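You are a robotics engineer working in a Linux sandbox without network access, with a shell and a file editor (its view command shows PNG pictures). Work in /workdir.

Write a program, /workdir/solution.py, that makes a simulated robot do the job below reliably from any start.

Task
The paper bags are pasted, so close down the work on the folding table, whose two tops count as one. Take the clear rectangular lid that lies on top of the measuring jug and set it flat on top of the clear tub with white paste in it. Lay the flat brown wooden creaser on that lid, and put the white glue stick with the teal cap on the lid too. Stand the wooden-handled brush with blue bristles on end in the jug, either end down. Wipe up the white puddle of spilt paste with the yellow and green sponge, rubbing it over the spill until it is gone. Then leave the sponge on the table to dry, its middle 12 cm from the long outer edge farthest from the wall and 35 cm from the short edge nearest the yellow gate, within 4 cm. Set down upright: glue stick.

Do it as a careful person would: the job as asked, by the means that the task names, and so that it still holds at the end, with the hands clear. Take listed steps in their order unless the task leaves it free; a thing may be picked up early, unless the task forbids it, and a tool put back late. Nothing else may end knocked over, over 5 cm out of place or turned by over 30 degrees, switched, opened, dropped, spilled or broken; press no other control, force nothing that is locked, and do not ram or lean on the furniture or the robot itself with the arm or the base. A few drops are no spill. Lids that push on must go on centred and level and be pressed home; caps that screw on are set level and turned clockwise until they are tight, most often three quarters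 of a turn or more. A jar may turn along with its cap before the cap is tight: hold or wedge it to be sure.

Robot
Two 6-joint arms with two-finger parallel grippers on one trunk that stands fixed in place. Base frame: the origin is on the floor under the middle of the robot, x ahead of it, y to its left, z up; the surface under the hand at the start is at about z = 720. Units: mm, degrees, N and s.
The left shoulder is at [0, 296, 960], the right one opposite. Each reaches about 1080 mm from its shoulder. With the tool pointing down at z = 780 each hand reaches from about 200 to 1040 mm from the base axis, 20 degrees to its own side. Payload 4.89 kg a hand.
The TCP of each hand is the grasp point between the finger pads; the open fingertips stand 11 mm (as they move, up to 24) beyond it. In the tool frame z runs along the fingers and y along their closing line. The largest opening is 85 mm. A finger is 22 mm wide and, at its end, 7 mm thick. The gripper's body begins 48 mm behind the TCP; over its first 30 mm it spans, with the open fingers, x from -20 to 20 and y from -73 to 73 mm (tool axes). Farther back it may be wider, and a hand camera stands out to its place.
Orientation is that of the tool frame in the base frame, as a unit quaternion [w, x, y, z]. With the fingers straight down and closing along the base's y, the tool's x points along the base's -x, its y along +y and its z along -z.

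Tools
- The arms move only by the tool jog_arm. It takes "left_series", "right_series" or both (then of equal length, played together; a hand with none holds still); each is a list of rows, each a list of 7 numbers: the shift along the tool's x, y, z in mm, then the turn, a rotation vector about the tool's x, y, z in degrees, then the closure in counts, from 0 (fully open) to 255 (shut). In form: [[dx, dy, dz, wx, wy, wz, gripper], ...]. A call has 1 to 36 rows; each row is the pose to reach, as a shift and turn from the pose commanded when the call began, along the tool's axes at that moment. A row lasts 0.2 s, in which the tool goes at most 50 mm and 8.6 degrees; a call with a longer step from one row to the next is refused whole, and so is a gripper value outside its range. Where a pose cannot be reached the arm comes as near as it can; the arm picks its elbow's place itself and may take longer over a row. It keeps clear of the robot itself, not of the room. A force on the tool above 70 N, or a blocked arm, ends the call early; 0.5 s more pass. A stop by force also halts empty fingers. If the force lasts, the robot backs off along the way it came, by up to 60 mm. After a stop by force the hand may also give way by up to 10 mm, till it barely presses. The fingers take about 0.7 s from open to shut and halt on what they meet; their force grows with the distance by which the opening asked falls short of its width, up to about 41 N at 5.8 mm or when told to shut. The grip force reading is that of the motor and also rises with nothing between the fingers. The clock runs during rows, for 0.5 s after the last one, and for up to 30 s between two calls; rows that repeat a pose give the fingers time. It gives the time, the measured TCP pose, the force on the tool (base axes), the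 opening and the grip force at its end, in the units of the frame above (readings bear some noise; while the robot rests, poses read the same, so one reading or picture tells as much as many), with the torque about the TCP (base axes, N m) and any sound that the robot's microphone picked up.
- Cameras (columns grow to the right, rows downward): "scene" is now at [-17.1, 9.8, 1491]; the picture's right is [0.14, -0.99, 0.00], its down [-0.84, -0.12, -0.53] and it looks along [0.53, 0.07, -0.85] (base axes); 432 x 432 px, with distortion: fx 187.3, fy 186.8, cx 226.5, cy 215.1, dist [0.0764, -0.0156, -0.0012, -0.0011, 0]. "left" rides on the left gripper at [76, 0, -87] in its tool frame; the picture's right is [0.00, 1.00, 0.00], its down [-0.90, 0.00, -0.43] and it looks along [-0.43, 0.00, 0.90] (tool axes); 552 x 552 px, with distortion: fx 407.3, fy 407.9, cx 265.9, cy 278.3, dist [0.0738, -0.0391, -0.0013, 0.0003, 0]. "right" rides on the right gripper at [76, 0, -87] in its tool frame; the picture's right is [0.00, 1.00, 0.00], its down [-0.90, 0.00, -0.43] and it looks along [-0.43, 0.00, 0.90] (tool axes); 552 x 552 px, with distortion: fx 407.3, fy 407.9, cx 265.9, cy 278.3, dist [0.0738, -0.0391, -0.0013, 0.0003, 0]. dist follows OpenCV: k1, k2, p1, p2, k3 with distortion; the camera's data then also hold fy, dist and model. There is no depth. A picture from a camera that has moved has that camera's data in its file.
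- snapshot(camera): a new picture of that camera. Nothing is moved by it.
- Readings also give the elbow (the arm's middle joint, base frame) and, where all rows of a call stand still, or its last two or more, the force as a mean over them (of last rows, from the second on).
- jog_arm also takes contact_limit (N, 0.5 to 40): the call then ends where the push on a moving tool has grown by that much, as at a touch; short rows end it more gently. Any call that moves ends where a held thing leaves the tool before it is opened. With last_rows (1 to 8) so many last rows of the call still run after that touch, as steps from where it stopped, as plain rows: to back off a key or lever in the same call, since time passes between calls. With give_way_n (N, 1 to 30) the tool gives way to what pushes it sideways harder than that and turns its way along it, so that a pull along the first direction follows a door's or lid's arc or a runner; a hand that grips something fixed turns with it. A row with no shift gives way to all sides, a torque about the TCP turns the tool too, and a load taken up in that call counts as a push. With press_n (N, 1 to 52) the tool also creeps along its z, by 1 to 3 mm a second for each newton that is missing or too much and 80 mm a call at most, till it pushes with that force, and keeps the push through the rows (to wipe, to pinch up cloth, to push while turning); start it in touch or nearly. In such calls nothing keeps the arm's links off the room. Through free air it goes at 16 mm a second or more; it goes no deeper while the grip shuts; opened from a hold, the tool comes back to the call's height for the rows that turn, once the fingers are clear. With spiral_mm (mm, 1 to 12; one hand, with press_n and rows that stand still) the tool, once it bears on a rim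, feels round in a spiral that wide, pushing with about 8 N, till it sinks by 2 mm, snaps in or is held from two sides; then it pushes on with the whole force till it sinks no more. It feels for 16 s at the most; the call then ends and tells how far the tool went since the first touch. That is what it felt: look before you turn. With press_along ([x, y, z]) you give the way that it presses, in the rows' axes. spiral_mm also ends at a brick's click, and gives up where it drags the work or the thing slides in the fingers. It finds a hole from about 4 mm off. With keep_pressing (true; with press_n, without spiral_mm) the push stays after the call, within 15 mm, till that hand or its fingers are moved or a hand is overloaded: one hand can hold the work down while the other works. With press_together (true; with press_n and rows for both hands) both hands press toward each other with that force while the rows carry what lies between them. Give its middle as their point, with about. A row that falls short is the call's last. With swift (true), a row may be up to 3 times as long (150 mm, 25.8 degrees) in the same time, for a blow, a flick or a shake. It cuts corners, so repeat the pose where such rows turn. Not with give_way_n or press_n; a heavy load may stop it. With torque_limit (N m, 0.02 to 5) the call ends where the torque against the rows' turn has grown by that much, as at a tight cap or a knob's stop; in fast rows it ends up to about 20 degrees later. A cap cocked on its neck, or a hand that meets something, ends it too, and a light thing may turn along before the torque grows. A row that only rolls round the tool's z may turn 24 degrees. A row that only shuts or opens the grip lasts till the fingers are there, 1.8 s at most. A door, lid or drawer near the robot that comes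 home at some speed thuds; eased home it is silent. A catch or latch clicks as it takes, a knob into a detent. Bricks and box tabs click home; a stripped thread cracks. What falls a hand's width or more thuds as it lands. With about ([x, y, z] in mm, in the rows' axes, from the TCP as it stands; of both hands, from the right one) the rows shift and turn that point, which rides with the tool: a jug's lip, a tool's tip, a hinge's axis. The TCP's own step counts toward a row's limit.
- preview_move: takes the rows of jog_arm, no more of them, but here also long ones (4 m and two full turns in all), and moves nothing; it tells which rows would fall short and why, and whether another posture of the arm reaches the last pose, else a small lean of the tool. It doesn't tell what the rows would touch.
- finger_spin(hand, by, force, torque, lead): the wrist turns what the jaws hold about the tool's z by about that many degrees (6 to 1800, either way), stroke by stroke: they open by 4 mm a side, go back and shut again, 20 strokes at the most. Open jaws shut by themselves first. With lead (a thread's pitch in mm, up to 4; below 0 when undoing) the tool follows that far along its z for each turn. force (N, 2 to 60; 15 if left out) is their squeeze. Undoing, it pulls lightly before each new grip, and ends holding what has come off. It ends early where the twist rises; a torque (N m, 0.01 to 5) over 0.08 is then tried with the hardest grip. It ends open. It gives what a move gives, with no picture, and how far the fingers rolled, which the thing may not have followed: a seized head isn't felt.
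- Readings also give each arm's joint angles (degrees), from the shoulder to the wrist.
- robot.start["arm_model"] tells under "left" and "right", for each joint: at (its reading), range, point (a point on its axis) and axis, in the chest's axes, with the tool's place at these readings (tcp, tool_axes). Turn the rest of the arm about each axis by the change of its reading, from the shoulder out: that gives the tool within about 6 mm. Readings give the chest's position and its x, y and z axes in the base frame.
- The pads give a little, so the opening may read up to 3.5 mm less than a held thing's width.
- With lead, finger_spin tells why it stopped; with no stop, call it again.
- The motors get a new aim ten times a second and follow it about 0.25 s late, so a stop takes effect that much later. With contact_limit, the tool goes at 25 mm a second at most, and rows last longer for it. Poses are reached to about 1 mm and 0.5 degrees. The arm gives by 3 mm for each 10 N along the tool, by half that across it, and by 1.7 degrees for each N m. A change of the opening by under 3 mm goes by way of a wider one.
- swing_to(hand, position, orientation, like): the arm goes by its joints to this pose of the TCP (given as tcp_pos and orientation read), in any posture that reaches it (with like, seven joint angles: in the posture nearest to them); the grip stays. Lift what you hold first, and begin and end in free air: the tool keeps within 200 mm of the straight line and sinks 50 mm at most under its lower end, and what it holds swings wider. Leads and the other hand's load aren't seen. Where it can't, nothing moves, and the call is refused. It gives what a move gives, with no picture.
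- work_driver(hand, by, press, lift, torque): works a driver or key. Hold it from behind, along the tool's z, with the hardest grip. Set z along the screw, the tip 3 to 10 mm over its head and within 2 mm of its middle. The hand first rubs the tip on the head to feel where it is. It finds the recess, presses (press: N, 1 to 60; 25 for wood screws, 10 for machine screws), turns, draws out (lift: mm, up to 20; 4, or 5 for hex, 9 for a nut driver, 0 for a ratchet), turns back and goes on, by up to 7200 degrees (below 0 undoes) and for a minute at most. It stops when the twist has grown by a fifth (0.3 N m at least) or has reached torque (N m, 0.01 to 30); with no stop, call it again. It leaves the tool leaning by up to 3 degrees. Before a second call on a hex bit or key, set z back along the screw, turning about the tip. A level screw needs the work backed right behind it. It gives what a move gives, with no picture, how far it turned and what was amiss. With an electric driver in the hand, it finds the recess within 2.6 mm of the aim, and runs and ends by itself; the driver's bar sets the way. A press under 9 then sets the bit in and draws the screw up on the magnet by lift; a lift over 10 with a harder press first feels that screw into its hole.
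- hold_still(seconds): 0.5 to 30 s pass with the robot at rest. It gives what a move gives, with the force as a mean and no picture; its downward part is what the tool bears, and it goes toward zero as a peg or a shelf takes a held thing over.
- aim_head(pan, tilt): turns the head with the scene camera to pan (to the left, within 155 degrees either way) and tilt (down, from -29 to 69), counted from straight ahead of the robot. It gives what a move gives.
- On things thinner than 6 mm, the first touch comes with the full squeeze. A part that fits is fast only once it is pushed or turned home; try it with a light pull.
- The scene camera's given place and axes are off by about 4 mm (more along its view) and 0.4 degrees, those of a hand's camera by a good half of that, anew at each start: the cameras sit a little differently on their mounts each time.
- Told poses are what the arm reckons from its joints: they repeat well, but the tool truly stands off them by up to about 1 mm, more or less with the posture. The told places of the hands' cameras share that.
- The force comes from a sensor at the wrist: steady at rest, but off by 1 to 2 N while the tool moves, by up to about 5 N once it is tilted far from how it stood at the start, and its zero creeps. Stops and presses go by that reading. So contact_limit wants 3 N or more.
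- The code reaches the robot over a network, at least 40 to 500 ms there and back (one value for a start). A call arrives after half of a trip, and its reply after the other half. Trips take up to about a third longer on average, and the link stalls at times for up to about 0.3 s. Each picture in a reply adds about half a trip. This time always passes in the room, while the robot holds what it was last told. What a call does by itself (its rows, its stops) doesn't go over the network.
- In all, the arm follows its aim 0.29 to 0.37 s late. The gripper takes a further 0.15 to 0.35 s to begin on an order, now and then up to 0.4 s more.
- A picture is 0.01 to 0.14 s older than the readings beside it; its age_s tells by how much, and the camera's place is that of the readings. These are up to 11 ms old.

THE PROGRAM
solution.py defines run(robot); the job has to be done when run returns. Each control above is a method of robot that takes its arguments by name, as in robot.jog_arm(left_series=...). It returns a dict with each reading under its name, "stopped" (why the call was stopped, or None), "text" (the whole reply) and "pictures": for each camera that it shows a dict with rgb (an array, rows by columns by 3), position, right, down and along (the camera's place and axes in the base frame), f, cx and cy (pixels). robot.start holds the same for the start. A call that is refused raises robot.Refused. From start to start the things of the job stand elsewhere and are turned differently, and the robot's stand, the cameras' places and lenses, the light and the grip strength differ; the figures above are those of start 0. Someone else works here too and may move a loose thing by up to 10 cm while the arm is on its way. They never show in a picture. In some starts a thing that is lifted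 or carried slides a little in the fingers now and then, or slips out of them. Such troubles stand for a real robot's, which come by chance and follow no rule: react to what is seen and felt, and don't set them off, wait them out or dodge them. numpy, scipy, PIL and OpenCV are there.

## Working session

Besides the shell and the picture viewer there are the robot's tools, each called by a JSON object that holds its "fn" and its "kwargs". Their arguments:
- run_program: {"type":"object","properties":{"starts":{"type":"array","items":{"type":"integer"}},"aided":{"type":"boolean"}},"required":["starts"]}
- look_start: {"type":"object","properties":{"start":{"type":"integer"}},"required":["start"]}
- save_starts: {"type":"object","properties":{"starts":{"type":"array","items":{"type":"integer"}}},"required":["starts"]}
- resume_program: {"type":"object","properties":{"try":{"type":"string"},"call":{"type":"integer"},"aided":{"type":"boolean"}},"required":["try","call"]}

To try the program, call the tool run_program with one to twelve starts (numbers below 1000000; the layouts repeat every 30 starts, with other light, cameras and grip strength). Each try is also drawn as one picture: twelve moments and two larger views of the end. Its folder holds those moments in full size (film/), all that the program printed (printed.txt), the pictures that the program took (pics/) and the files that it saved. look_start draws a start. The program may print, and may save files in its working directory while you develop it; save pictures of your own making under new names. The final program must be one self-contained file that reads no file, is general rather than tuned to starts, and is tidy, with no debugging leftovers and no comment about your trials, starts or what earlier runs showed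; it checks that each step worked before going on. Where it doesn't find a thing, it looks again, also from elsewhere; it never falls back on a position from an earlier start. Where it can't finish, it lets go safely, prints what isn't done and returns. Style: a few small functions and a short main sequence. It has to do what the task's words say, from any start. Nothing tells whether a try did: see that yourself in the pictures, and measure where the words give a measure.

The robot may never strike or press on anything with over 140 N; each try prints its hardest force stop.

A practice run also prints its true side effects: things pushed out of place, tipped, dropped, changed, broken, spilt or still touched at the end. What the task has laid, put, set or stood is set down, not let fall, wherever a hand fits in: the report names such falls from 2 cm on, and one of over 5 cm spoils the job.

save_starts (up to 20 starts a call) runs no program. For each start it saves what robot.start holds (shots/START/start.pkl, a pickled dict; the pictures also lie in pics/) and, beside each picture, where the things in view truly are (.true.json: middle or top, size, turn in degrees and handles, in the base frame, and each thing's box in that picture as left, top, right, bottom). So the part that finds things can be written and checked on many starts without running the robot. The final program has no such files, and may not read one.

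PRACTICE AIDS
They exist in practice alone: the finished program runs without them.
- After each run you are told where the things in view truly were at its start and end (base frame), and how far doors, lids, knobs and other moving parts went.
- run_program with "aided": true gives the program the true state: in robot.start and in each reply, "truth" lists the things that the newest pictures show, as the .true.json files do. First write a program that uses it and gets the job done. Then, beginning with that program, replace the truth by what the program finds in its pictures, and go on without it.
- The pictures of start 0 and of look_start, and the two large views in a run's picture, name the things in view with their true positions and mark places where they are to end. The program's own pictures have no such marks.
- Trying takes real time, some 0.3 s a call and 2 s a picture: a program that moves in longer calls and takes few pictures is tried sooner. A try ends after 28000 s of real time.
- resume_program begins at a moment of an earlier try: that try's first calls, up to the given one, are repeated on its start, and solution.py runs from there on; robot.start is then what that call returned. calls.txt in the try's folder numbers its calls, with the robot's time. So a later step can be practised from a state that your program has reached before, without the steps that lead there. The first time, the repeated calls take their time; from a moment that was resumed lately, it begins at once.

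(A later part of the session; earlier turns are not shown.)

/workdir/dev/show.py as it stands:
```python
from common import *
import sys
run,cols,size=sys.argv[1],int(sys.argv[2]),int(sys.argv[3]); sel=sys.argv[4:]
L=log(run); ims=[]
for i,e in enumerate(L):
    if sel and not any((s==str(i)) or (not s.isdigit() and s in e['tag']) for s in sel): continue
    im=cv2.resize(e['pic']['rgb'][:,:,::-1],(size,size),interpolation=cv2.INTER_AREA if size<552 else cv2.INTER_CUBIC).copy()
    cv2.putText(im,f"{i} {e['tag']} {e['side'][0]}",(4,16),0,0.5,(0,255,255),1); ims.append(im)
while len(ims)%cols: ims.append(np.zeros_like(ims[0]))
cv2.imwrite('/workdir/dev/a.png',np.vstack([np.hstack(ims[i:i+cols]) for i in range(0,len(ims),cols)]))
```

{"fn": "run_program", "kwargs": {"starts": [8,9,10,11,12,13,14,15,16,17,18,19]}}

```text
start 8: the program ran to its end; ended at 281 s after 146 calls; force stops 0; side effects: paste brush is still touched; sponge was laid on the spill, not wiped over it; picture: runs/013_start8/film.png
truly, at the start (base frame, mm): tub lid middle [708.0, -108.0, 868.0], turned -77.0 degrees; paste tub middle [778.0, 146.0, 747.0], turned 144.0 degrees; wooden creaser middle [719.0, 357.0, 724.0], turned 176.0 degrees; glue stick middle [862.0, 342.0, 768.0], turned -27.0 degrees; paste brush middle [529.0, -140.0, 726.0], turned -51.0 degrees; measuring jug middle [711.0, -122.0, 792.0], turned -77.0 degrees; sponge middle [559.0, 65.0, 736.0]; folding table top [861.0, 200.0, 720.0], turned -90.0 degrees
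truly, at the end (base frame, mm): tub lid middle [779.0, 146.0, 777.0], turned 143.0 degrees; paste tub middle [778.0, 146.0, 747.0], turned 144.0 degrees; wooden creaser middle [760.0, 159.0, 781.0], turned 165.0 degrees; glue stick middle [837.0, 128.0, 825.0], turned -34.0 degrees; paste brush middle [621.0, -142.0, 1084.0], turned -150.0 degrees; measuring jug middle [712.0, -122.0, 792.0], turned -77.0 degrees; sponge middle [559.0, 65.0, 736.0]; folding table top [861.0, 200.0, 720.0], turned -90.0 degrees
8] Trying again: the arm did not get where it was sent
[238] Not done: brush in the jug (it did not work in several tries)
[239] Trying again: the arm did not get where it was sent
[241] Trying again: the arm did not get where it was sent
[242] Trying again: the arm did not get where it was sent
[243] Trying again: the arm did not get where it was sent
[244] Trying again: the arm did not get where it was sent
[245] Trying again: the arm did not get where it was sent
[246] Trying again: the arm did not get where it was sent
[248] Trying again: the arm did not get where it was sent
[249] Trying again: the arm did not get where it was sent
[249] Not done: spill wiped and sponge laid out (it did not work in several tries)
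[250] Trying again: the arm did not get where it was sent
[251] Trying again: the arm did not get where it was sent
[252] Trying again: the arm did not get where it was sent
[254] Trying again: the arm did not get where it was sent
[255] Trying again: the arm did not get where it was sent
[256] Trying again: the arm did not get where it was sent
[257] Trying again: the arm did not get where it was sent
[258] Trying again: the arm did not get where it was sent
[260] Trying again: the arm did not get where it was sent
[260] Not done: creaser on the lid (it did not work in several tries)
[261] Trying again: the arm did not get where it was sent
[262] Trying again: the arm did not get where it was sent
[263] Trying again: the arm did not get where it was sent
[264] Trying again: the arm did not get where it was sent
[266] Trying again: the arm did not get where it was sent
[267] Trying again: the arm did not get where it was sent
[268] Trying again: the arm did not get where it was sent
[269] Trying again: the arm did not get where it was sent
[270] Trying again: the arm did not get where it was sent
[270] Not done: glue stick on the lid (it did not work in several tries)
[271] Trying again: the arm did not get where it was sent
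[272] Trying again: the arm did not get where it was sent
[274] Trying again: the arm did not get where it was sent
[275] Trying again: the arm did not get where it was sent
[276] Trying again: the arm did not get where it was sent
[277] Trying again: the arm did not get where it was sent
[278] Trying again: the arm did not get where it was sent
[280] Trying again: the arm did not get where it was sent
[281] Trying again: the arm did not get where it was sent
[281] Not done: hands clear (it did not work in several tries)

start 9: the program ran to its end; ended at 287 s after 114 calls; force stops 0; side effects: none; picture: runs/013_start9/film.png
truly, at the start (base frame, mm): tub lid middle [610.0, -305.0, 868.0], turned 102.0 degrees; paste tub middle [623.0, -9.0, 747.0], turned 46.0 degrees; wooden creaser middle [610.0, 227.0, 724.0], turned -124.0 degrees; glue stick middle [805.0, 292.0, 768.0], turned 79.0 degrees; paste brush middle [443.0, -344.0, 726.0], turned 78.0 degrees; measuring jug middle [607.0, -291.0, 792.0], turned 102.0 degrees; sponge middle [451.0, -150.0, 736.0]; folding table top [761.0, 100.0, 720.0], turned -90.0 degrees
truly, at the end (base frame, mm): tub lid middle [622.0, -8.0, 777.0], turned 46.0 degrees; paste tub middle [623.0, -9.0, 747.0], turned 46.0 degrees; wooden creaser middle [636.0, 15.0, 781.0], turned -82.0 degrees; glue stick middle [560.0, -31.0, 825.0], turned 125.0 degrees; paste brush middle [644.0, -314.0, 823.0], turned 163.0 degrees; measuring jug middle [607.0, -291.0, 792.0], turned 102.0 degrees; sponge middle [458.0, -154.0, 736.0]; folding table top [761.0, 100.0, 720.0], turned -90.0 degrees

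start 10: the program ran to its end; ended at 233 s after 106 calls; force stops 0; side effects: none; picture: runs/013_start10/film.png
truly, at the start (base frame, mm): tub lid middle [583.0, -321.0, 868.0], turned -75.0 degrees; paste tub middle [688.0, 37.0, 747.0], turned 57.0 degrees; wooden creaser middle [588.0, 380.0, 724.0], turned 163.0 degrees; glue stick middle [767.0, 296.0, 768.0], turned -60.0 degrees; paste brush middle [388.0, -330.0, 726.0], turned -61.0 degrees; measuring jug middle [587.0, -335.0, 792.0], turned -75.0 degrees; sponge middle [450.0, -24.0, 736.0]; folding table top [761.0, 100.0, 720.0], turned -90.0 degrees
truly, at the end (base frame, mm): tub lid middle [583.0, -321.0, 868.0], turned -75.0 degrees; paste tub middle [688.0, 37.0, 747.0], turned 57.0 degrees; wooden creaser middle [588.0, 380.0, 724.0], turned 163.0 degrees; glue stick middle [767.0, 296.0, 768.0], turned -60.0 degrees; paste brush middle [388.0, -330.0, 726.0], turned -61.0 degrees; measuring jug middle [587.0, -335.0, 792.0], turned -75.0 degrees; sponge middle [457.0, 224.0, 736.0]; folding table top [761.0, 100.0, 720.0], turned -90.0 degrees
[166] Not done: finding all the things (it did not work in several tries)
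[170] Not done: lid on the tub (the lid was not found)
[170] Not done: creaser on the lid (the lid is not on the tub)
[170] Not done: glue stick on the lid (the lid is not on the tub)
[170] Not done: brush in the jug (the jug was not found)

start 11: the program ran to its end; ended at 270 s after 114 calls; force stops 0; side effects: none; picture: runs/013_start11/film.png
truly, at the start (base frame, mm): tub lid middle [581.0, -322.0, 868.0], turned -122.0 degrees; paste tub middle [721.0, 52.0, 747.0], turned -89.0 degrees; wooden creaser middle [580.0, 259.0, 724.0], turned -131.0 degrees; glue stick middle [684.0, 211.0, 768.0], turned -155.0 degrees; paste brush middle [542.0, -37.0, 726.0], turned 43.0 degrees; measuring jug middle [573.0, -335.0, 792.0], turned -122.0 degrees; sponge middle [367.0, -23.0, 736.0]; folding table top [761.0, 100.0, 720.0], turned -90.0 degrees
truly, at the end (base frame, mm): tub lid middle [724.0, 52.0, 777.0], turned -89.0 degrees; paste tub middle [721.0, 52.0, 747.0], turned -89.0 degrees; wooden creaser middle [722.0, 25.0, 781.0], turned -67.0 degrees; glue stick middle [698.0, 105.0, 825.0], turned -96.0 degrees; paste brush middle [615.0, -333.0, 823.0], turned 164.0 degrees; measuring jug middle [573.0, -334.0, 792.0], turned -122.0 degrees; sponge middle [457.0, -153.0, 736.0]; folding table top [761.0, 100.0, 720.0], turned -90.0 degrees

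start 12: the program ran to its end; ended at 280 s after 114 calls; force stops 0; side effects: none; picture: runs/013_start12/film.png
truly, at the start (base frame, mm): tub lid middle [641.0, -220.0, 868.0], turned -92.0 degrees; paste tub middle [753.0, 47.0, 747.0], turned 122.0 degrees; wooden creaser middle [658.0, 258.0, 724.0], turned -18.0 degrees; glue stick middle [812.0, 231.0, 768.0], turned -68.0 degrees; paste brush middle [503.0, -307.0, 726.0], turned 76.0 degrees; measuring jug middle [640.0, -235.0, 792.0], turned -92.0 degrees; sponge middle [435.0, 115.0, 736.0]; folding table top [811.0, 200.0, 720.0], turned -90.0 degrees
truly, at the end (base frame, mm): tub lid middle [754.0, 49.0, 777.0], turned -58.0 degrees; paste tub middle [753.0, 47.0, 747.0], turned 122.0 degrees; wooden creaser middle [735.0, 71.0, 781.0], turned -35.0 degrees; glue stick middle [803.0, 16.0, 825.0], turned -105.0 degrees; paste brush middle [679.0, -216.0, 824.0], turned -178.0 degrees; measuring jug middle [640.0, -235.0, 792.0], turned -92.0 degrees; sponge middle [507.0, -47.0, 736.0]; folding table top [811.0, 200.0, 720.0], turned -90.0 degrees

start 13: the program ran to its end; ended at 308 s after 128 calls; force stops 0; side effects: none; picture: runs/013_start13/film.png
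truly, at the start (base frame, mm): tub lid middle [617.0, -299.0, 868.0], turned -90.0 degrees; paste tub middle [720.0, 10.0, 747.0], turned -90.0 degrees; wooden creaser middle [644.0, 385.0, 724.0], turned 171.0 degrees; glue stick middle [941.0, 427.0, 768.0], turned -24.0 degrees; paste brush middle [466.0, -149.0, 726.0], turned 54.0 degrees; measuring jug middle [617.0, -314.0, 792.0], turned -90.0 degrees; sponge middle [584.0, 17.0, 736.0]; folding table top [811.0, 150.0, 720.0], turned -90.0 degrees
truly, at the end (base frame, mm): tub lid middle [723.0, 10.0, 777.0], turned -90.0 degrees; paste tub middle [720.0, 10.0, 747.0], turned -90.0 degrees; wooden creaser middle [724.0, 35.0, 781.0], turned 141.0 degrees; glue stick middle [696.0, -46.0, 825.0], turned -24.0 degrees; paste brush middle [652.0, -299.0, 823.0], turned 179.0 degrees; measuring jug middle [616.0, -314.0, 792.0], turned -90.0 degrees; sponge middle [502.0, -102.0, 736.0]; folding table top [811.0, 150.0, 720.0], turned -90.0 degrees

start 14: the program ran to its end; ended at 365 s after 137 calls; force stops 0; side effects: none; picture: runs/013_start14/film.png
truly, at the start (base frame, mm): tub lid middle [676.0, -425.0, 868.0], turned 91.0 degrees; paste tub middle [735.0, -57.0, 747.0], turned -132.0 degrees; wooden creaser middle [622.0, 304.0, 724.0], turned 124.0 degrees; glue stick middle [866.0, 318.0, 768.0], turned 72.0 degrees; paste brush middle [514.0, -236.0, 726.0], turned 48.0 degrees; measuring jug middle [676.0, -411.0, 792.0], turned 91.0 degrees; sponge middle [489.0, -30.0, 736.0]; folding table top [861.0, 100.0, 720.0], turned -90.0 degrees
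truly, at the end (base frame, mm): tub lid middle [732.0, -55.0, 777.0], turned 47.0 degrees; paste tub middle [735.0, -57.0, 747.0], turned -133.0 degrees; wooden creaser middle [754.0, -35.0, 781.0], turned 130.0 degrees; glue stick middle [674.0, -80.0, 825.0], turned 120.0 degrees; paste brush middle [710.0, -431.0, 822.0], turned 166.0 degrees; measuring jug middle [676.0, -410.0, 792.0], turned 91.0 degrees; sponge middle [556.0, -151.0, 736.0]; folding table top [861.0, 100.0, 720.0], turned -90.0 degrees
[222] Trying again: the fingers missed the brush

start 15: the program ran to its end; ended at 279 s after 114 calls; force stops 0; side effects: none; picture: runs/013_start15/film.png
truly, at the start (base frame, mm): tub lid middle [648.0, -187.0, 868.0], turned -68.0 degrees; paste tub middle [750.0, 92.0, 747.0], turned -76.0 degrees; wooden creaser middle [635.0, 329.0, 724.0], turned -100.0 degrees; glue stick middle [674.0, 225.0, 768.0], turned -99.0 degrees; paste brush middle [483.0, -266.0, 726.0], turned -111.0 degrees; measuring jug middle [653.0, -201.0, 792.0], turned -68.0 degrees; sponge middle [572.0, 92.0, 736.0]; folding table top [811.0, 150.0, 720.0], turned -90.0 degrees
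truly, at the end (base frame, mm): tub lid middle [752.0, 93.0, 777.0], turned -76.0 degrees; paste tub middle [750.0, 92.0, 747.0], turned -76.0 degrees; wooden creaser middle [756.0, 67.0, 781.0], turned -83.0 degrees; glue stick middle [714.0, 139.0, 825.0], turned -24.0 degrees; paste brush middle [664.0, -156.0, 823.0], turned -120.0 degrees; measuring jug middle [653.0, -201.0, 792.0], turned -68.0 degrees; sponge middle [502.0, -98.0, 736.0]; folding table top [811.0, 150.0, 720.0], turned -90.0 degrees

start 16: the program ran to its end; ended at 306 s after 114 calls; force stops 0; side effects: none; picture: runs/013_start16/film.png
truly, at the start (base frame, mm): tub lid middle [692.0, -332.0, 868.0], turned 176.0 degrees; paste tub middle [793.0, 40.0, 747.0], turned -158.0 degrees; wooden creaser middle [625.0, 391.0, 724.0], turned -77.0 degrees; glue stick middle [863.0, 259.0, 768.0], turned -88.0 degrees; paste brush middle [472.0, -8.0, 726.0], turned 92.0 degrees; measuring jug middle [677.0, -331.0, 792.0], turned 176.0 degrees; sponge middle [578.0, 19.0, 736.0]; folding table top [861.0, 150.0, 720.0], turned -90.0 degrees
truly, at the end (base frame, mm): tub lid middle [793.0, 42.0, 777.0], turned -157.0 degrees; paste tub middle [793.0, 40.0, 747.0], turned -158.0 degrees; wooden creaser middle [765.0, 34.0, 781.0], turned -73.0 degrees; glue stick middle [835.0, 86.0, 825.0], turned -96.0 degrees; paste brush middle [729.0, -341.0, 822.0], turned 167.0 degrees; measuring jug middle [677.0, -331.0, 792.0], turned 176.0 degrees; sponge middle [556.0, -100.0, 736.0]; folding table top [861.0, 150.0, 720.0], turned -90.0 degrees

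start 17: the program ran to its end; ended at 308 s after 114 calls; force stops 0; side effects: none; picture: runs/013_start17/film.png
truly, at the start (base frame, mm): tub lid middle [528.0, -370.0, 868.0], turned -165.0 degrees; paste tub middle [767.0, -9.0, 747.0], turned -103.0 degrees; wooden creaser middle [877.0, 228.0, 724.0], turned -80.0 degrees; glue stick middle [961.0, 261.0, 768.0], turned -85.0 degrees; paste brush middle [463.0, -174.0, 726.0], turned -95.0 degrees; measuring jug middle [514.0, -374.0, 792.0], turned -165.0 degrees; sponge middle [518.0, 40.0, 736.0]; folding table top [811.0, 100.0, 720.0], turned -90.0 degrees
truly, at the end (base frame, mm): tub lid middle [766.0, -8.0, 777.0], turned -103.0 degrees; paste tub middle [767.0, -9.0, 747.0], turned -103.0 degrees; wooden creaser middle [775.0, 18.0, 781.0], turned 163.0 degrees; glue stick middle [730.0, -57.0, 825.0], turned -98.0 degrees; paste brush middle [565.0, -369.0, 822.0], turned -180.0 degrees; measuring jug middle [514.0, -375.0, 792.0], turned -165.0 degrees; sponge middle [505.0, -147.0, 736.0]; folding table top [811.0, 100.0, 720.0], turned -90.0 degrees

start 18: the program ran to its end; ended at 364 s after 165 calls; force stops 0; side effects: none; picture: runs/013_start18/film.png
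truly, at the start (base frame, mm): tub lid middle [494.0, -374.0, 868.0], turned -160.0 degrees; paste tub middle [642.0, -14.0, 747.0], turned 101.0 degrees; wooden creaser middle [710.0, 227.0, 724.0], turned 122.0 degrees; glue stick middle [670.0, 343.0, 768.0], turned 167.0 degrees; paste brush middle [357.0, -19.0, 726.0], turned 93.0 degrees; measuring jug middle [480.0, -379.0, 792.0], turned -160.0 degrees; sponge middle [462.0, -62.0, 736.0]; folding table top [761.0, 150.0, 720.0], turned -90.0 degrees
truly, at the end (base frame, mm): tub lid middle [644.0, -12.0, 777.0], turned -79.0 degrees; paste tub middle [642.0, -14.0, 747.0], turned 101.0 degrees; wooden creaser middle [641.0, 12.0, 781.0], turned 124.0 degrees; glue stick middle [681.0, -61.0, 825.0], turned 119.0 degrees; paste brush middle [357.0, -19.0, 726.0], turned 93.0 degrees; measuring jug middle [480.0, -379.0, 792.0], turned -160.0 degrees; sponge middle [460.0, -98.0, 736.0]; folding table top [761.0, 150.0, 720.0], turned -90.0 degrees
[156] Not done: finding all the things (it did not work in several tries)
[293] Not done: brush in the jug (the brush was not found)

start 19: the program ran to its end; ended at 336 s after 134 calls; force stops 0; side effects: none; picture: runs/013_start19/film.png
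truly, at the start (base frame, mm): tub lid middle [651.0, -345.0, 868.0], turned -99.0 degrees; paste tub middle [647.0, 17.0, 747.0], turned 90.0 degrees; wooden creaser middle [582.0, 336.0, 724.0], turned 7.0 degrees; glue stick middle [961.0, 264.0, 768.0], turned -71.0 degrees; paste brush middle [414.0, -67.0, 726.0], turned -77.0 degrees; measuring jug middle [649.0, -360.0, 792.0], turned -99.0 degrees; sponge middle [581.0, -139.0, 736.0]; folding table top [811.0, 100.0, 720.0], turned -90.0 degrees
truly, at the end (base frame, mm): tub lid middle [646.0, 17.0, 777.0], turned -90.0 degrees; paste tub middle [647.0, 17.0, 747.0], turned 90.0 degrees; wooden creaser middle [645.0, 46.0, 781.0], turned -36.0 degrees; glue stick middle [668.0, -36.0, 825.0], turned -131.0 degrees; paste brush middle [686.0, -344.0, 823.0], turned 178.0 degrees; measuring jug middle [649.0, -359.0, 792.0], turned -99.0 degrees; sponge middle [506.0, -145.0, 736.0]; folding table top [811.0, 100.0, 720.0], turned -90.0 degrees
```

```bash
cd /workdir; awk '/plan_grip brush/{p=1} p&&n<34{print; n++}' runs/013_start8/debug.txt | cut -c1-260; for s in 9 11 12 13 14 15 16 17 18 19; do echo "$s: $(grep -E 'find_stains|true_camera' runs/013_start$s/debug.txt | tr '\n' ' ')"; done
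```

```text
[158] plan_grip brush right cost 984 [474.6, -70.3, 747.3, 128.0, -30.0] gaps [inf inf 78. inf inf 45. 54.]
[163]     #72 r 21 rows  -> [474.9, -70.3, 796.9, 127.8, -29.8] F [0.9, 0.1, 0.4] w 44.5 0.0  
[163]   PIC 25 #73 stand_brush/pick/approach
[163] still_there brush True [(3.55, 0.4)]
[168]     #74 r 10 rows {'contact_limit': 4} -> [474.8, -70.3, 744.8, 128.3, -29.8] F [1.1, -0.6, 0.2] w 44.5 0.1 stopped in row 10 (right hand): the force on the tool changed by as much as was asked; the commanded pose now  
[168] feel_down -0.2
[169]     #75 r 2 rows  -> [474.8, -70.2, 746.8, 128.3, -29.8] F [1.8, 0.0, 0.0] w 44.5 0.1  
[170]     #76 r 2 rows  -> [474.7, -70.2, 746.8, 128.3, -29.8] F [1.3, 0.2, -0.3] w 0.0 16.2  
[172]     #77 r 2 rows  -> [474.7, -70.3, 746.8, 128.3, -29.8] F [1.2, -0.2, -0.3] w 44.2 0.1  
[174]     #78 r 4 rows  -> [460.1, -50.9, 790.1, 128.3, -29.8] F [1.3, 0.4, -0.4] w 44.2 0.0  
[174] PRINT Trying again: the fingers missed the brush
[179]     #79 r 23 rows  -> [759.4, -93.1, 1053.8, 14.8, -12.8] F [0.7, -0.2, 0.0] w 85.1 0.0  
[179]   PIC 26 #80 find/close_up/look
[179] spot jug form0 score 2.43 [708.4, -106.9, 720.0, -0.7, 0.0]
[182]     #81 r 8 rows  -> [581.1, -124.0, 979.0, 16.9, -13.1] F [1.3, -0.5, 0.7] w 85.1 0.0  
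[182]   PIC 27 #82 find/close_up/look
[182] spot brush form0 score 4.74 [518.5, -237.7, 720.0, 132.0, 0.0]
[184]     #83 r 6 rows  -> [572.3, -232.6, 978.3, 5.9, -13.0] F [1.2, 0.1, 0.4] w 85.1 0.0  
[184]   PIC 28 #84 find/close_up/look
[184] spot brush form0 score 4.06 [518.7, -237.7, 720.0, 132.0, 0.0]
[184] plan_grip brush right cost 989 [459.8, -172.3, 747.3, 132.0, -30.0] gaps [ inf  inf  96.  inf  inf 125.  69.]
[190]     #85 r 23 rows  -> [459.9, -171.6, 797.5, 132.0, -29.9] F [1.3, -0.3, 0.4] w 44.2 0.1  
[190]   PIC 29 #86 stand_brush/pick/approach
[190] still_there brush True [(4.08, 0.2)]
[194]     #87 r 11 rows {'contact_limit': 4} -> [460.0, -171.8, 744.8, 131.9, -30.1] F [0.4, -0.4, 1.1] w 44.2 0.2 stopped in row 10 (right hand): the force on the tool changed by as much as was asked; the commanded pose now  
[194] feel_down -0.2
[195]     #88 r 2 rows  -> [460.4, -171.8, 746.9, 131.9, -29.9] F [1.2, -0.3, -0.5] w 44.2 0.1  
[197]     #89 r 2 rows  -> [460.4, -171.7, 747.1, 131.9, -29.9] F [0.6, -0.3, -0.1] w 17.6 27.8  
[199]     #90 r 24 rows  -> [460.2, -171.9, 907.1, 132.1, -29.9] F [1.2, -0.5, 0.1] w 0.0 22.2 stopped in row 10 (right hand): the held thing left the tool; the commanded pose is now the measured one 
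[199] PRINT Trying again: the brush slipped out of the fingers
[201]     #91 r 2 rows  -> [459.7, -172.0, 906.6, 132.2, -29.9] F [1.0, -0.2, -0.1] w 43.5 0.1  
[203]     #92 r 4 rows  -> [442.9, -153.7, 949.9, 132.3, -29.8] F [1.2, -0.5, -0.5] w 43.5 0.1  
[207]     #93 r 19 rows  -> [761.2, -93.3, 1053.7, 14.9, -13.0] F [0.3, -0.4, 0.2] w 84.8 0.0  
[207]   PIC 30 #94 find/close_up/look
9: [52] true_camera [-0.9, 2.6, 0.0] [211]   PIC 28 #88 g/find_stains/look [211] find_stains [(1892, (483+152j))] [269]   PIC 31 #105 g/find_stains/look [269] find_stains [] 
11: [47] true_camera [0.1, 2.1, 0.0] [200]   PIC 28 #88 g/find_stains/look [200] find_stains [(5401, (480+159j))] [253]   PIC 31 #105 g/find_stains/look [253] find_stains [] 
12: [49] true_camera [-0.0, -1.0, 0.0] [206]   PIC 28 #88 g/find_stains/look [206] find_stains [(5360, (530+258j))] [262]   PIC 31 #105 g/find_stains/look [262] find_stains [] 
13: [80] true_camera [1.8, 1.2, 0.0] [237]   PIC 34 #102 g/find_stains/look [237] find_stains [(5436, (530+208j))] [290]   PIC 37 #119 g/find_stains/look [290] find_stains [] 
14: [77] true_camera [0.0, 2.3, 0.0] [286]   PIC 36 #111 g/find_stains/look [286] find_stains [(5513, (579+158j))] [344]   PIC 39 #128 g/find_stains/look [344] find_stains [] 
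15: [50] true_camera [2.3, -0.7, 0.0] [206]   PIC 28 #88 g/find_stains/look [206] find_stains [(5276, (526+211j))] [260]   PIC 31 #105 g/find_stains/look [260] find_stains [] 
16: [53] true_camera [-0.1, -0.5, 0.0] [226]   PIC 28 #88 g/find_stains/look [226] find_stains [(5436, (578+209j))] [285]   PIC 31 #105 g/find_stains/look [285] find_stains [] 
17: [53] true_camera [0.8, -0.5, 0.0] [231]   PIC 28 #88 g/find_stains/look [231] find_stains [(4311, (529+167j))] [288]   PIC 31 #105 g/find_stains/look [288] find_stains [] 
18: [180] true_camera [-1.8, -1.5, 0.0] [298]   PIC 52 #142 g/find_stains/look [298] find_stains [(5396, (477+207j))] [352]   PIC 55 #159 g/find_stains/look [352] find_stains [] 
19: [93] true_camera [0.9, -0.2, 0.0] [258]   PIC 36 #108 g/find_stains/look [258] find_stains [(5499, (527+157j))] [316]   PIC 39 #125 g/find_stains/look [316] find_stains [] 
```

View /workdir/runs/013_start8/film.png

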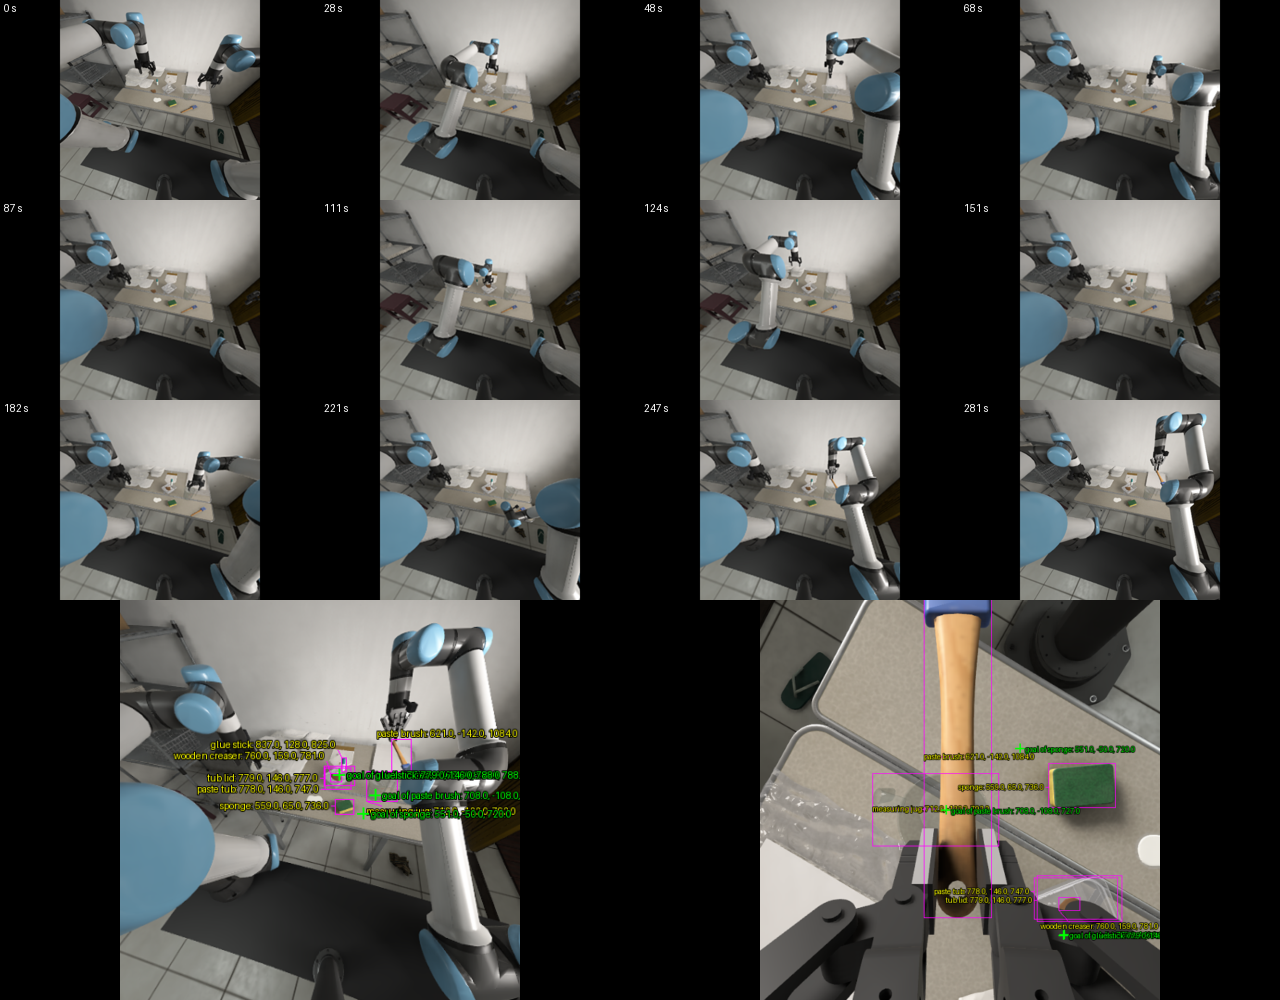

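```bash
cd /workdir && awk '/PIC 30 /{p=1} p&&n<50{print; n++}' runs/013_start8/debug.txt | cut -c1-330; sed -n 98,108p runs/013_start8/calls.txt | cut -c1-400
```

```text
[207]   PIC 30 #94 find/close_up/look
[207] spot jug form0 score 2.54 [708.5, -107.1, 720.0, -0.3, 0.0]
[210]     #95 r 9 rows  -> [572.6, -230.9, 1078.9, 6.0, -12.9] F [0.7, -0.7, 0.5] w 84.8 0.0  
[210]   PIC 31 #96 find/close_up/look
[210] spot brush form0 score 2.84 [517.4, -231.6, 720.0, 130.0, 0.0]
[210] plan_grip brush right cost 988 [460.8, -164.1, 747.3, 130.0, -30.0] gaps [ inf  inf  94.  inf  inf 116.  67.]
[217]     #97 r 23 rows  -> [460.9, -164.4, 797.2, 129.8, -29.8] F [0.4, 0.0, 0.3] w 44.5 0.1  
[217]   PIC 32 #98 stand_brush/pick/approach
[217] still_there brush True [(3.1, 0.8)]
[221]     #99 r 11 rows {'contact_limit': 4} -> [460.8, -163.9, 744.7, 130.2, -30.2] F [0.8, 0.2, 0.6] w 44.5 0.0 stopped in row 10 (right hand): the force on the tool changed by as much as was asked; the commanded pose now  
[221] feel_down -0.3
[222]     #100 r 2 rows  -> [460.7, -164.1, 746.8, 130.1, -30.5] F [0.5, 0.1, -0.1] w 44.5 0.1  
[224]     #101 r 2 rows  -> [460.8, -164.0, 746.8, 130.3, -30.5] F [1.0, 0.2, 0.0] w 17.6 27.6  
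[230]     #102 r 24 rows  -> [737.7, -77.4, 921.7, 29.8, -30.1] F [1.4, -0.2, 0.4] w 17.6 27.5  
[230]   PIC 33 #103 stand_brush/lower/approach
[230] still_there jug True [(2.63, 2.5)]
[231]     #104 r 19 rows  -> [736.2, -79.0, 945.2, 29.8, -29.7] F [2.1, -0.2, -0.1] w 17.6 27.8  
[231] PRINT Trying again: the arm did not get where it was sent
[232]     #105 r 25 rows  -> [734.8, -79.4, 953.2, 29.8, -29.5] F [1.7, 0.1, -0.4] w 17.6 27.6  
[232] PRINT Trying again: the arm did not get where it was sent
[234]     #106 r 26 rows  -> [733.6, -79.4, 959.0, 29.7, -29.3] F [1.0, 0.1, 0.0] w 17.6 27.9  
[234] PRINT Trying again: the arm did not get where it was sent
[235]     #107 r 26 rows  -> [732.2, -80.8, 965.6, 29.9, -29.2] F [1.2, -0.6, -0.4] w 17.6 27.9  
[235] PRINT Trying again: the arm did not get where it was sent
[236]     #108 r 26 rows  -> [731.5, -80.8, 972.2, 29.7, -28.8] F [1.3, -0.6, -0.1] w 17.6 28.1  
[236] PRINT Trying again: the arm did not get where it was sent
[237]     #109 r 26 rows  -> [730.3, -81.8, 978.1, 29.7, -28.7] F [1.1, -0.7, 0.0] w 17.6 27.2  
[237] PRINT Trying again: the arm did not get where it was sent
[238]     #110 r 26 rows  -> [729.2, -82.1, 984.6, 29.8, -28.5] F [1.7, -0.1, 0.4] w 17.6 27.7  
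[238] PRINT Trying again: the arm did not get where it was sent
[238] PRINT Not done: brush in the jug (it did not work in several tries)
[239]     #111 r 27 rows  -> [728.4, -82.2, 989.6, 29.8, -28.2] F [1.3, -0.2, -0.1] w 17.6 28.7  
[239] PRINT Trying again: the arm did not get where it was sent
[241]     #112 r 27 rows  -> [727.5, -83.2, 994.5, 29.8, -28.0] F [1.5, -0.1, -0.6] w 17.6 27.4  
[241] PRINT Trying again: the arm did not get where it was sent
[242]     #113 r 27 rows  -> [725.9, -84.5, 1000.5, 29.9, -27.9] F [1.2, 0.1, 0.1] w 17.6 27.9  
[242] PRINT Trying again: the arm did not get where it was sent
[243]     #114 r 27 rows  -> [725.2, -84.9, 1006.0, 29.8, -27.6] F [1.3, -0.1, 0.4] w 17.6 27.9  
[243] PRINT Trying again: the arm did not get where it was sent
[244]     #115 r 27 rows  -> [723.9, -85.2, 1010.7, 29.9, -27.5] F [1.4, -0.4, -0.2] w 17.6 28.1  
[244] PRINT Trying again: the arm did not get where it was sent
[245]     #116 r 28 rows  -> [722.8, -85.9, 1015.4, 29.8, -27.2] F [1.5, -0.1, 0.1] w 17.6 27.4  
[245] PRINT Trying again: the arm did not get where it was sent
[246]     #117 r 28 rows  -> [721.9, -86.2, 1020.0, 29.8, -27.2] F [1.7, 0.2, -0.1] w 17.6 27.6  
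[246] PRINT Trying again: the arm did not get where it was sent
[248]     #118 r 28 rows  -> [721.1, -86.3, 1025.8, 29.9, -26.8] F [1.3, -0.1, -0.5] w 17.6 27.5  
[248] PRINT Trying again: the arm did not get where it was sent
[249]     #119 r 28 rows  -> [719.9, -87.3, 1030.2, 29.8, -26.7] F [1.2, 0.0, -0.4] w 17.6 27.3  
[249] PRINT Trying again: the arm did not get where it was sent
[249] PRINT Not done: spill wiped and sponge laid out (it did not work in several tries)
98 216.8 s snapshot
99 221.0 s jog_arm
100 222.2 s jog_arm
101 224.1 s jog_arm
102 229.7 s jog_arm
103 229.8 s snapshot
104 231.2 s jog_arm
105 232.3 s jog_arm
106 233.5 s jog_arm
107 234.7 s jog_arm
108 235.9 s jog_arm
```

```bash
cd /workdir/dev && python3 show.py 013_start10 4 460 0 1 4 5 8 9 && cp a.png b.png && python3 show.py 013_start18 4 460 0 1 2 3 4 5 6 8 && grep -E "spot|take_stock" ../runs/013_start10/debug.txt | head -12; grep -E "spot|take_stock" ../runs/013_start18/debug.txt | head -12; for s in 13 14 19; do grep take_stock ../runs/013_start$s/debug.txt; done
```

```text
[5]   PIC 0 #3 take_stock/survey/look
[8]   PIC 1 #5 take_stock/survey/look
[15]   PIC 2 #8 take_stock/survey/look
[18]   PIC 3 #10 take_stock/survey/look
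[18] spot table form0 score 1.49 [459.9, 26.1, 720.0, -0.1, 0.0]
[18] spot tub form0 score 2.10 [686.0, 36.0, 720.0, 57.7, 0.0]
[18] spot lid NONE
[18] spot creaser form0 score 5.71 [584.6, 383.2, 720.0, 198.0, 0.0]
[18] spot glue stick form0 score 5.04 [766.6, 297.5, 720.0, 0.0, 0.0]
[18] spot brush NONE
[18] spot sponge form0 score 4.92 [449.4, -19.9, 720.0, 98.0, 0.0]
[33]   PIC 4 #13 take_stock/survey/look
[5]   PIC 0 #3 take_stock/survey/look
[8]   PIC 1 #5 take_stock/survey/look
[15]   PIC 2 #8 take_stock/survey/look
[18]   PIC 3 #10 take_stock/survey/look
[18] spot table form0 score 2.00 [464.2, -297.4, 720.0, -0.0, 0.0]
[18] spot tub form0 score 2.06 [643.7, -12.0, 720.0, 101.4, 0.0]
[18] spot lid form0 score 1.99 [495.9, -373.3, 865.0, 20.5, 0.0]
[18] spot creaser form0 score 4.57 [705.5, 227.4, 720.0, 158.0, 0.0]
[18] spot glue stick form0 score 6.76 [666.3, 339.2, 720.0, 0.0, 0.0]
[18] spot brush NONE
[18] spot sponge form0 score 6.35 [464.4, -62.7, 720.0, 124.0, 0.0]
[32]   PIC 4 #13 take_stock/survey/look
[4]   PIC 0 #3 take_stock/survey/look
[7]   PIC 1 #5 take_stock/survey/look
[14]   PIC 2 #8 take_stock/survey/look
[16]   PIC 3 #10 take_stock/survey/look
[5]   PIC 0 #3 take_stock/survey/look
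[8]   PIC 1 #5 take_stock/survey/look
[16]   PIC 2 #8 take_stock/survey/look
[19]   PIC 3 #10 take_stock/survey/look
[35]   PIC 4 #13 take_stock/survey/look
[38]   PIC 5 #15 take_stock/survey/look
[46]   PIC 6 #18 take_stock/survey/look
[49]   PIC 7 #20 take_stock/survey/look
[5]   PIC 0 #3 take_stock/survey/look
[8]   PIC 1 #5 take_stock/survey/look
[15]   PIC 2 #8 take_stock/survey/look
[18]   PIC 3 #10 take_stock/survey/look
[34]   PIC 4 #13 take_stock/survey/look
[38]   PIC 5 #15 take_stock/survey/look
[45]   PIC 6 #18 take_stock/survey/look
[48]   PIC 7 #20 take_stock/survey/look
[55]   PIC 8 #23 take_stock/survey/look
[58]   PIC 9 #25 take_stock/survey/look
[65]   PIC 10 #28 take_stock/survey/look
[68]   PIC 11 #30 take_stock/survey/look
```

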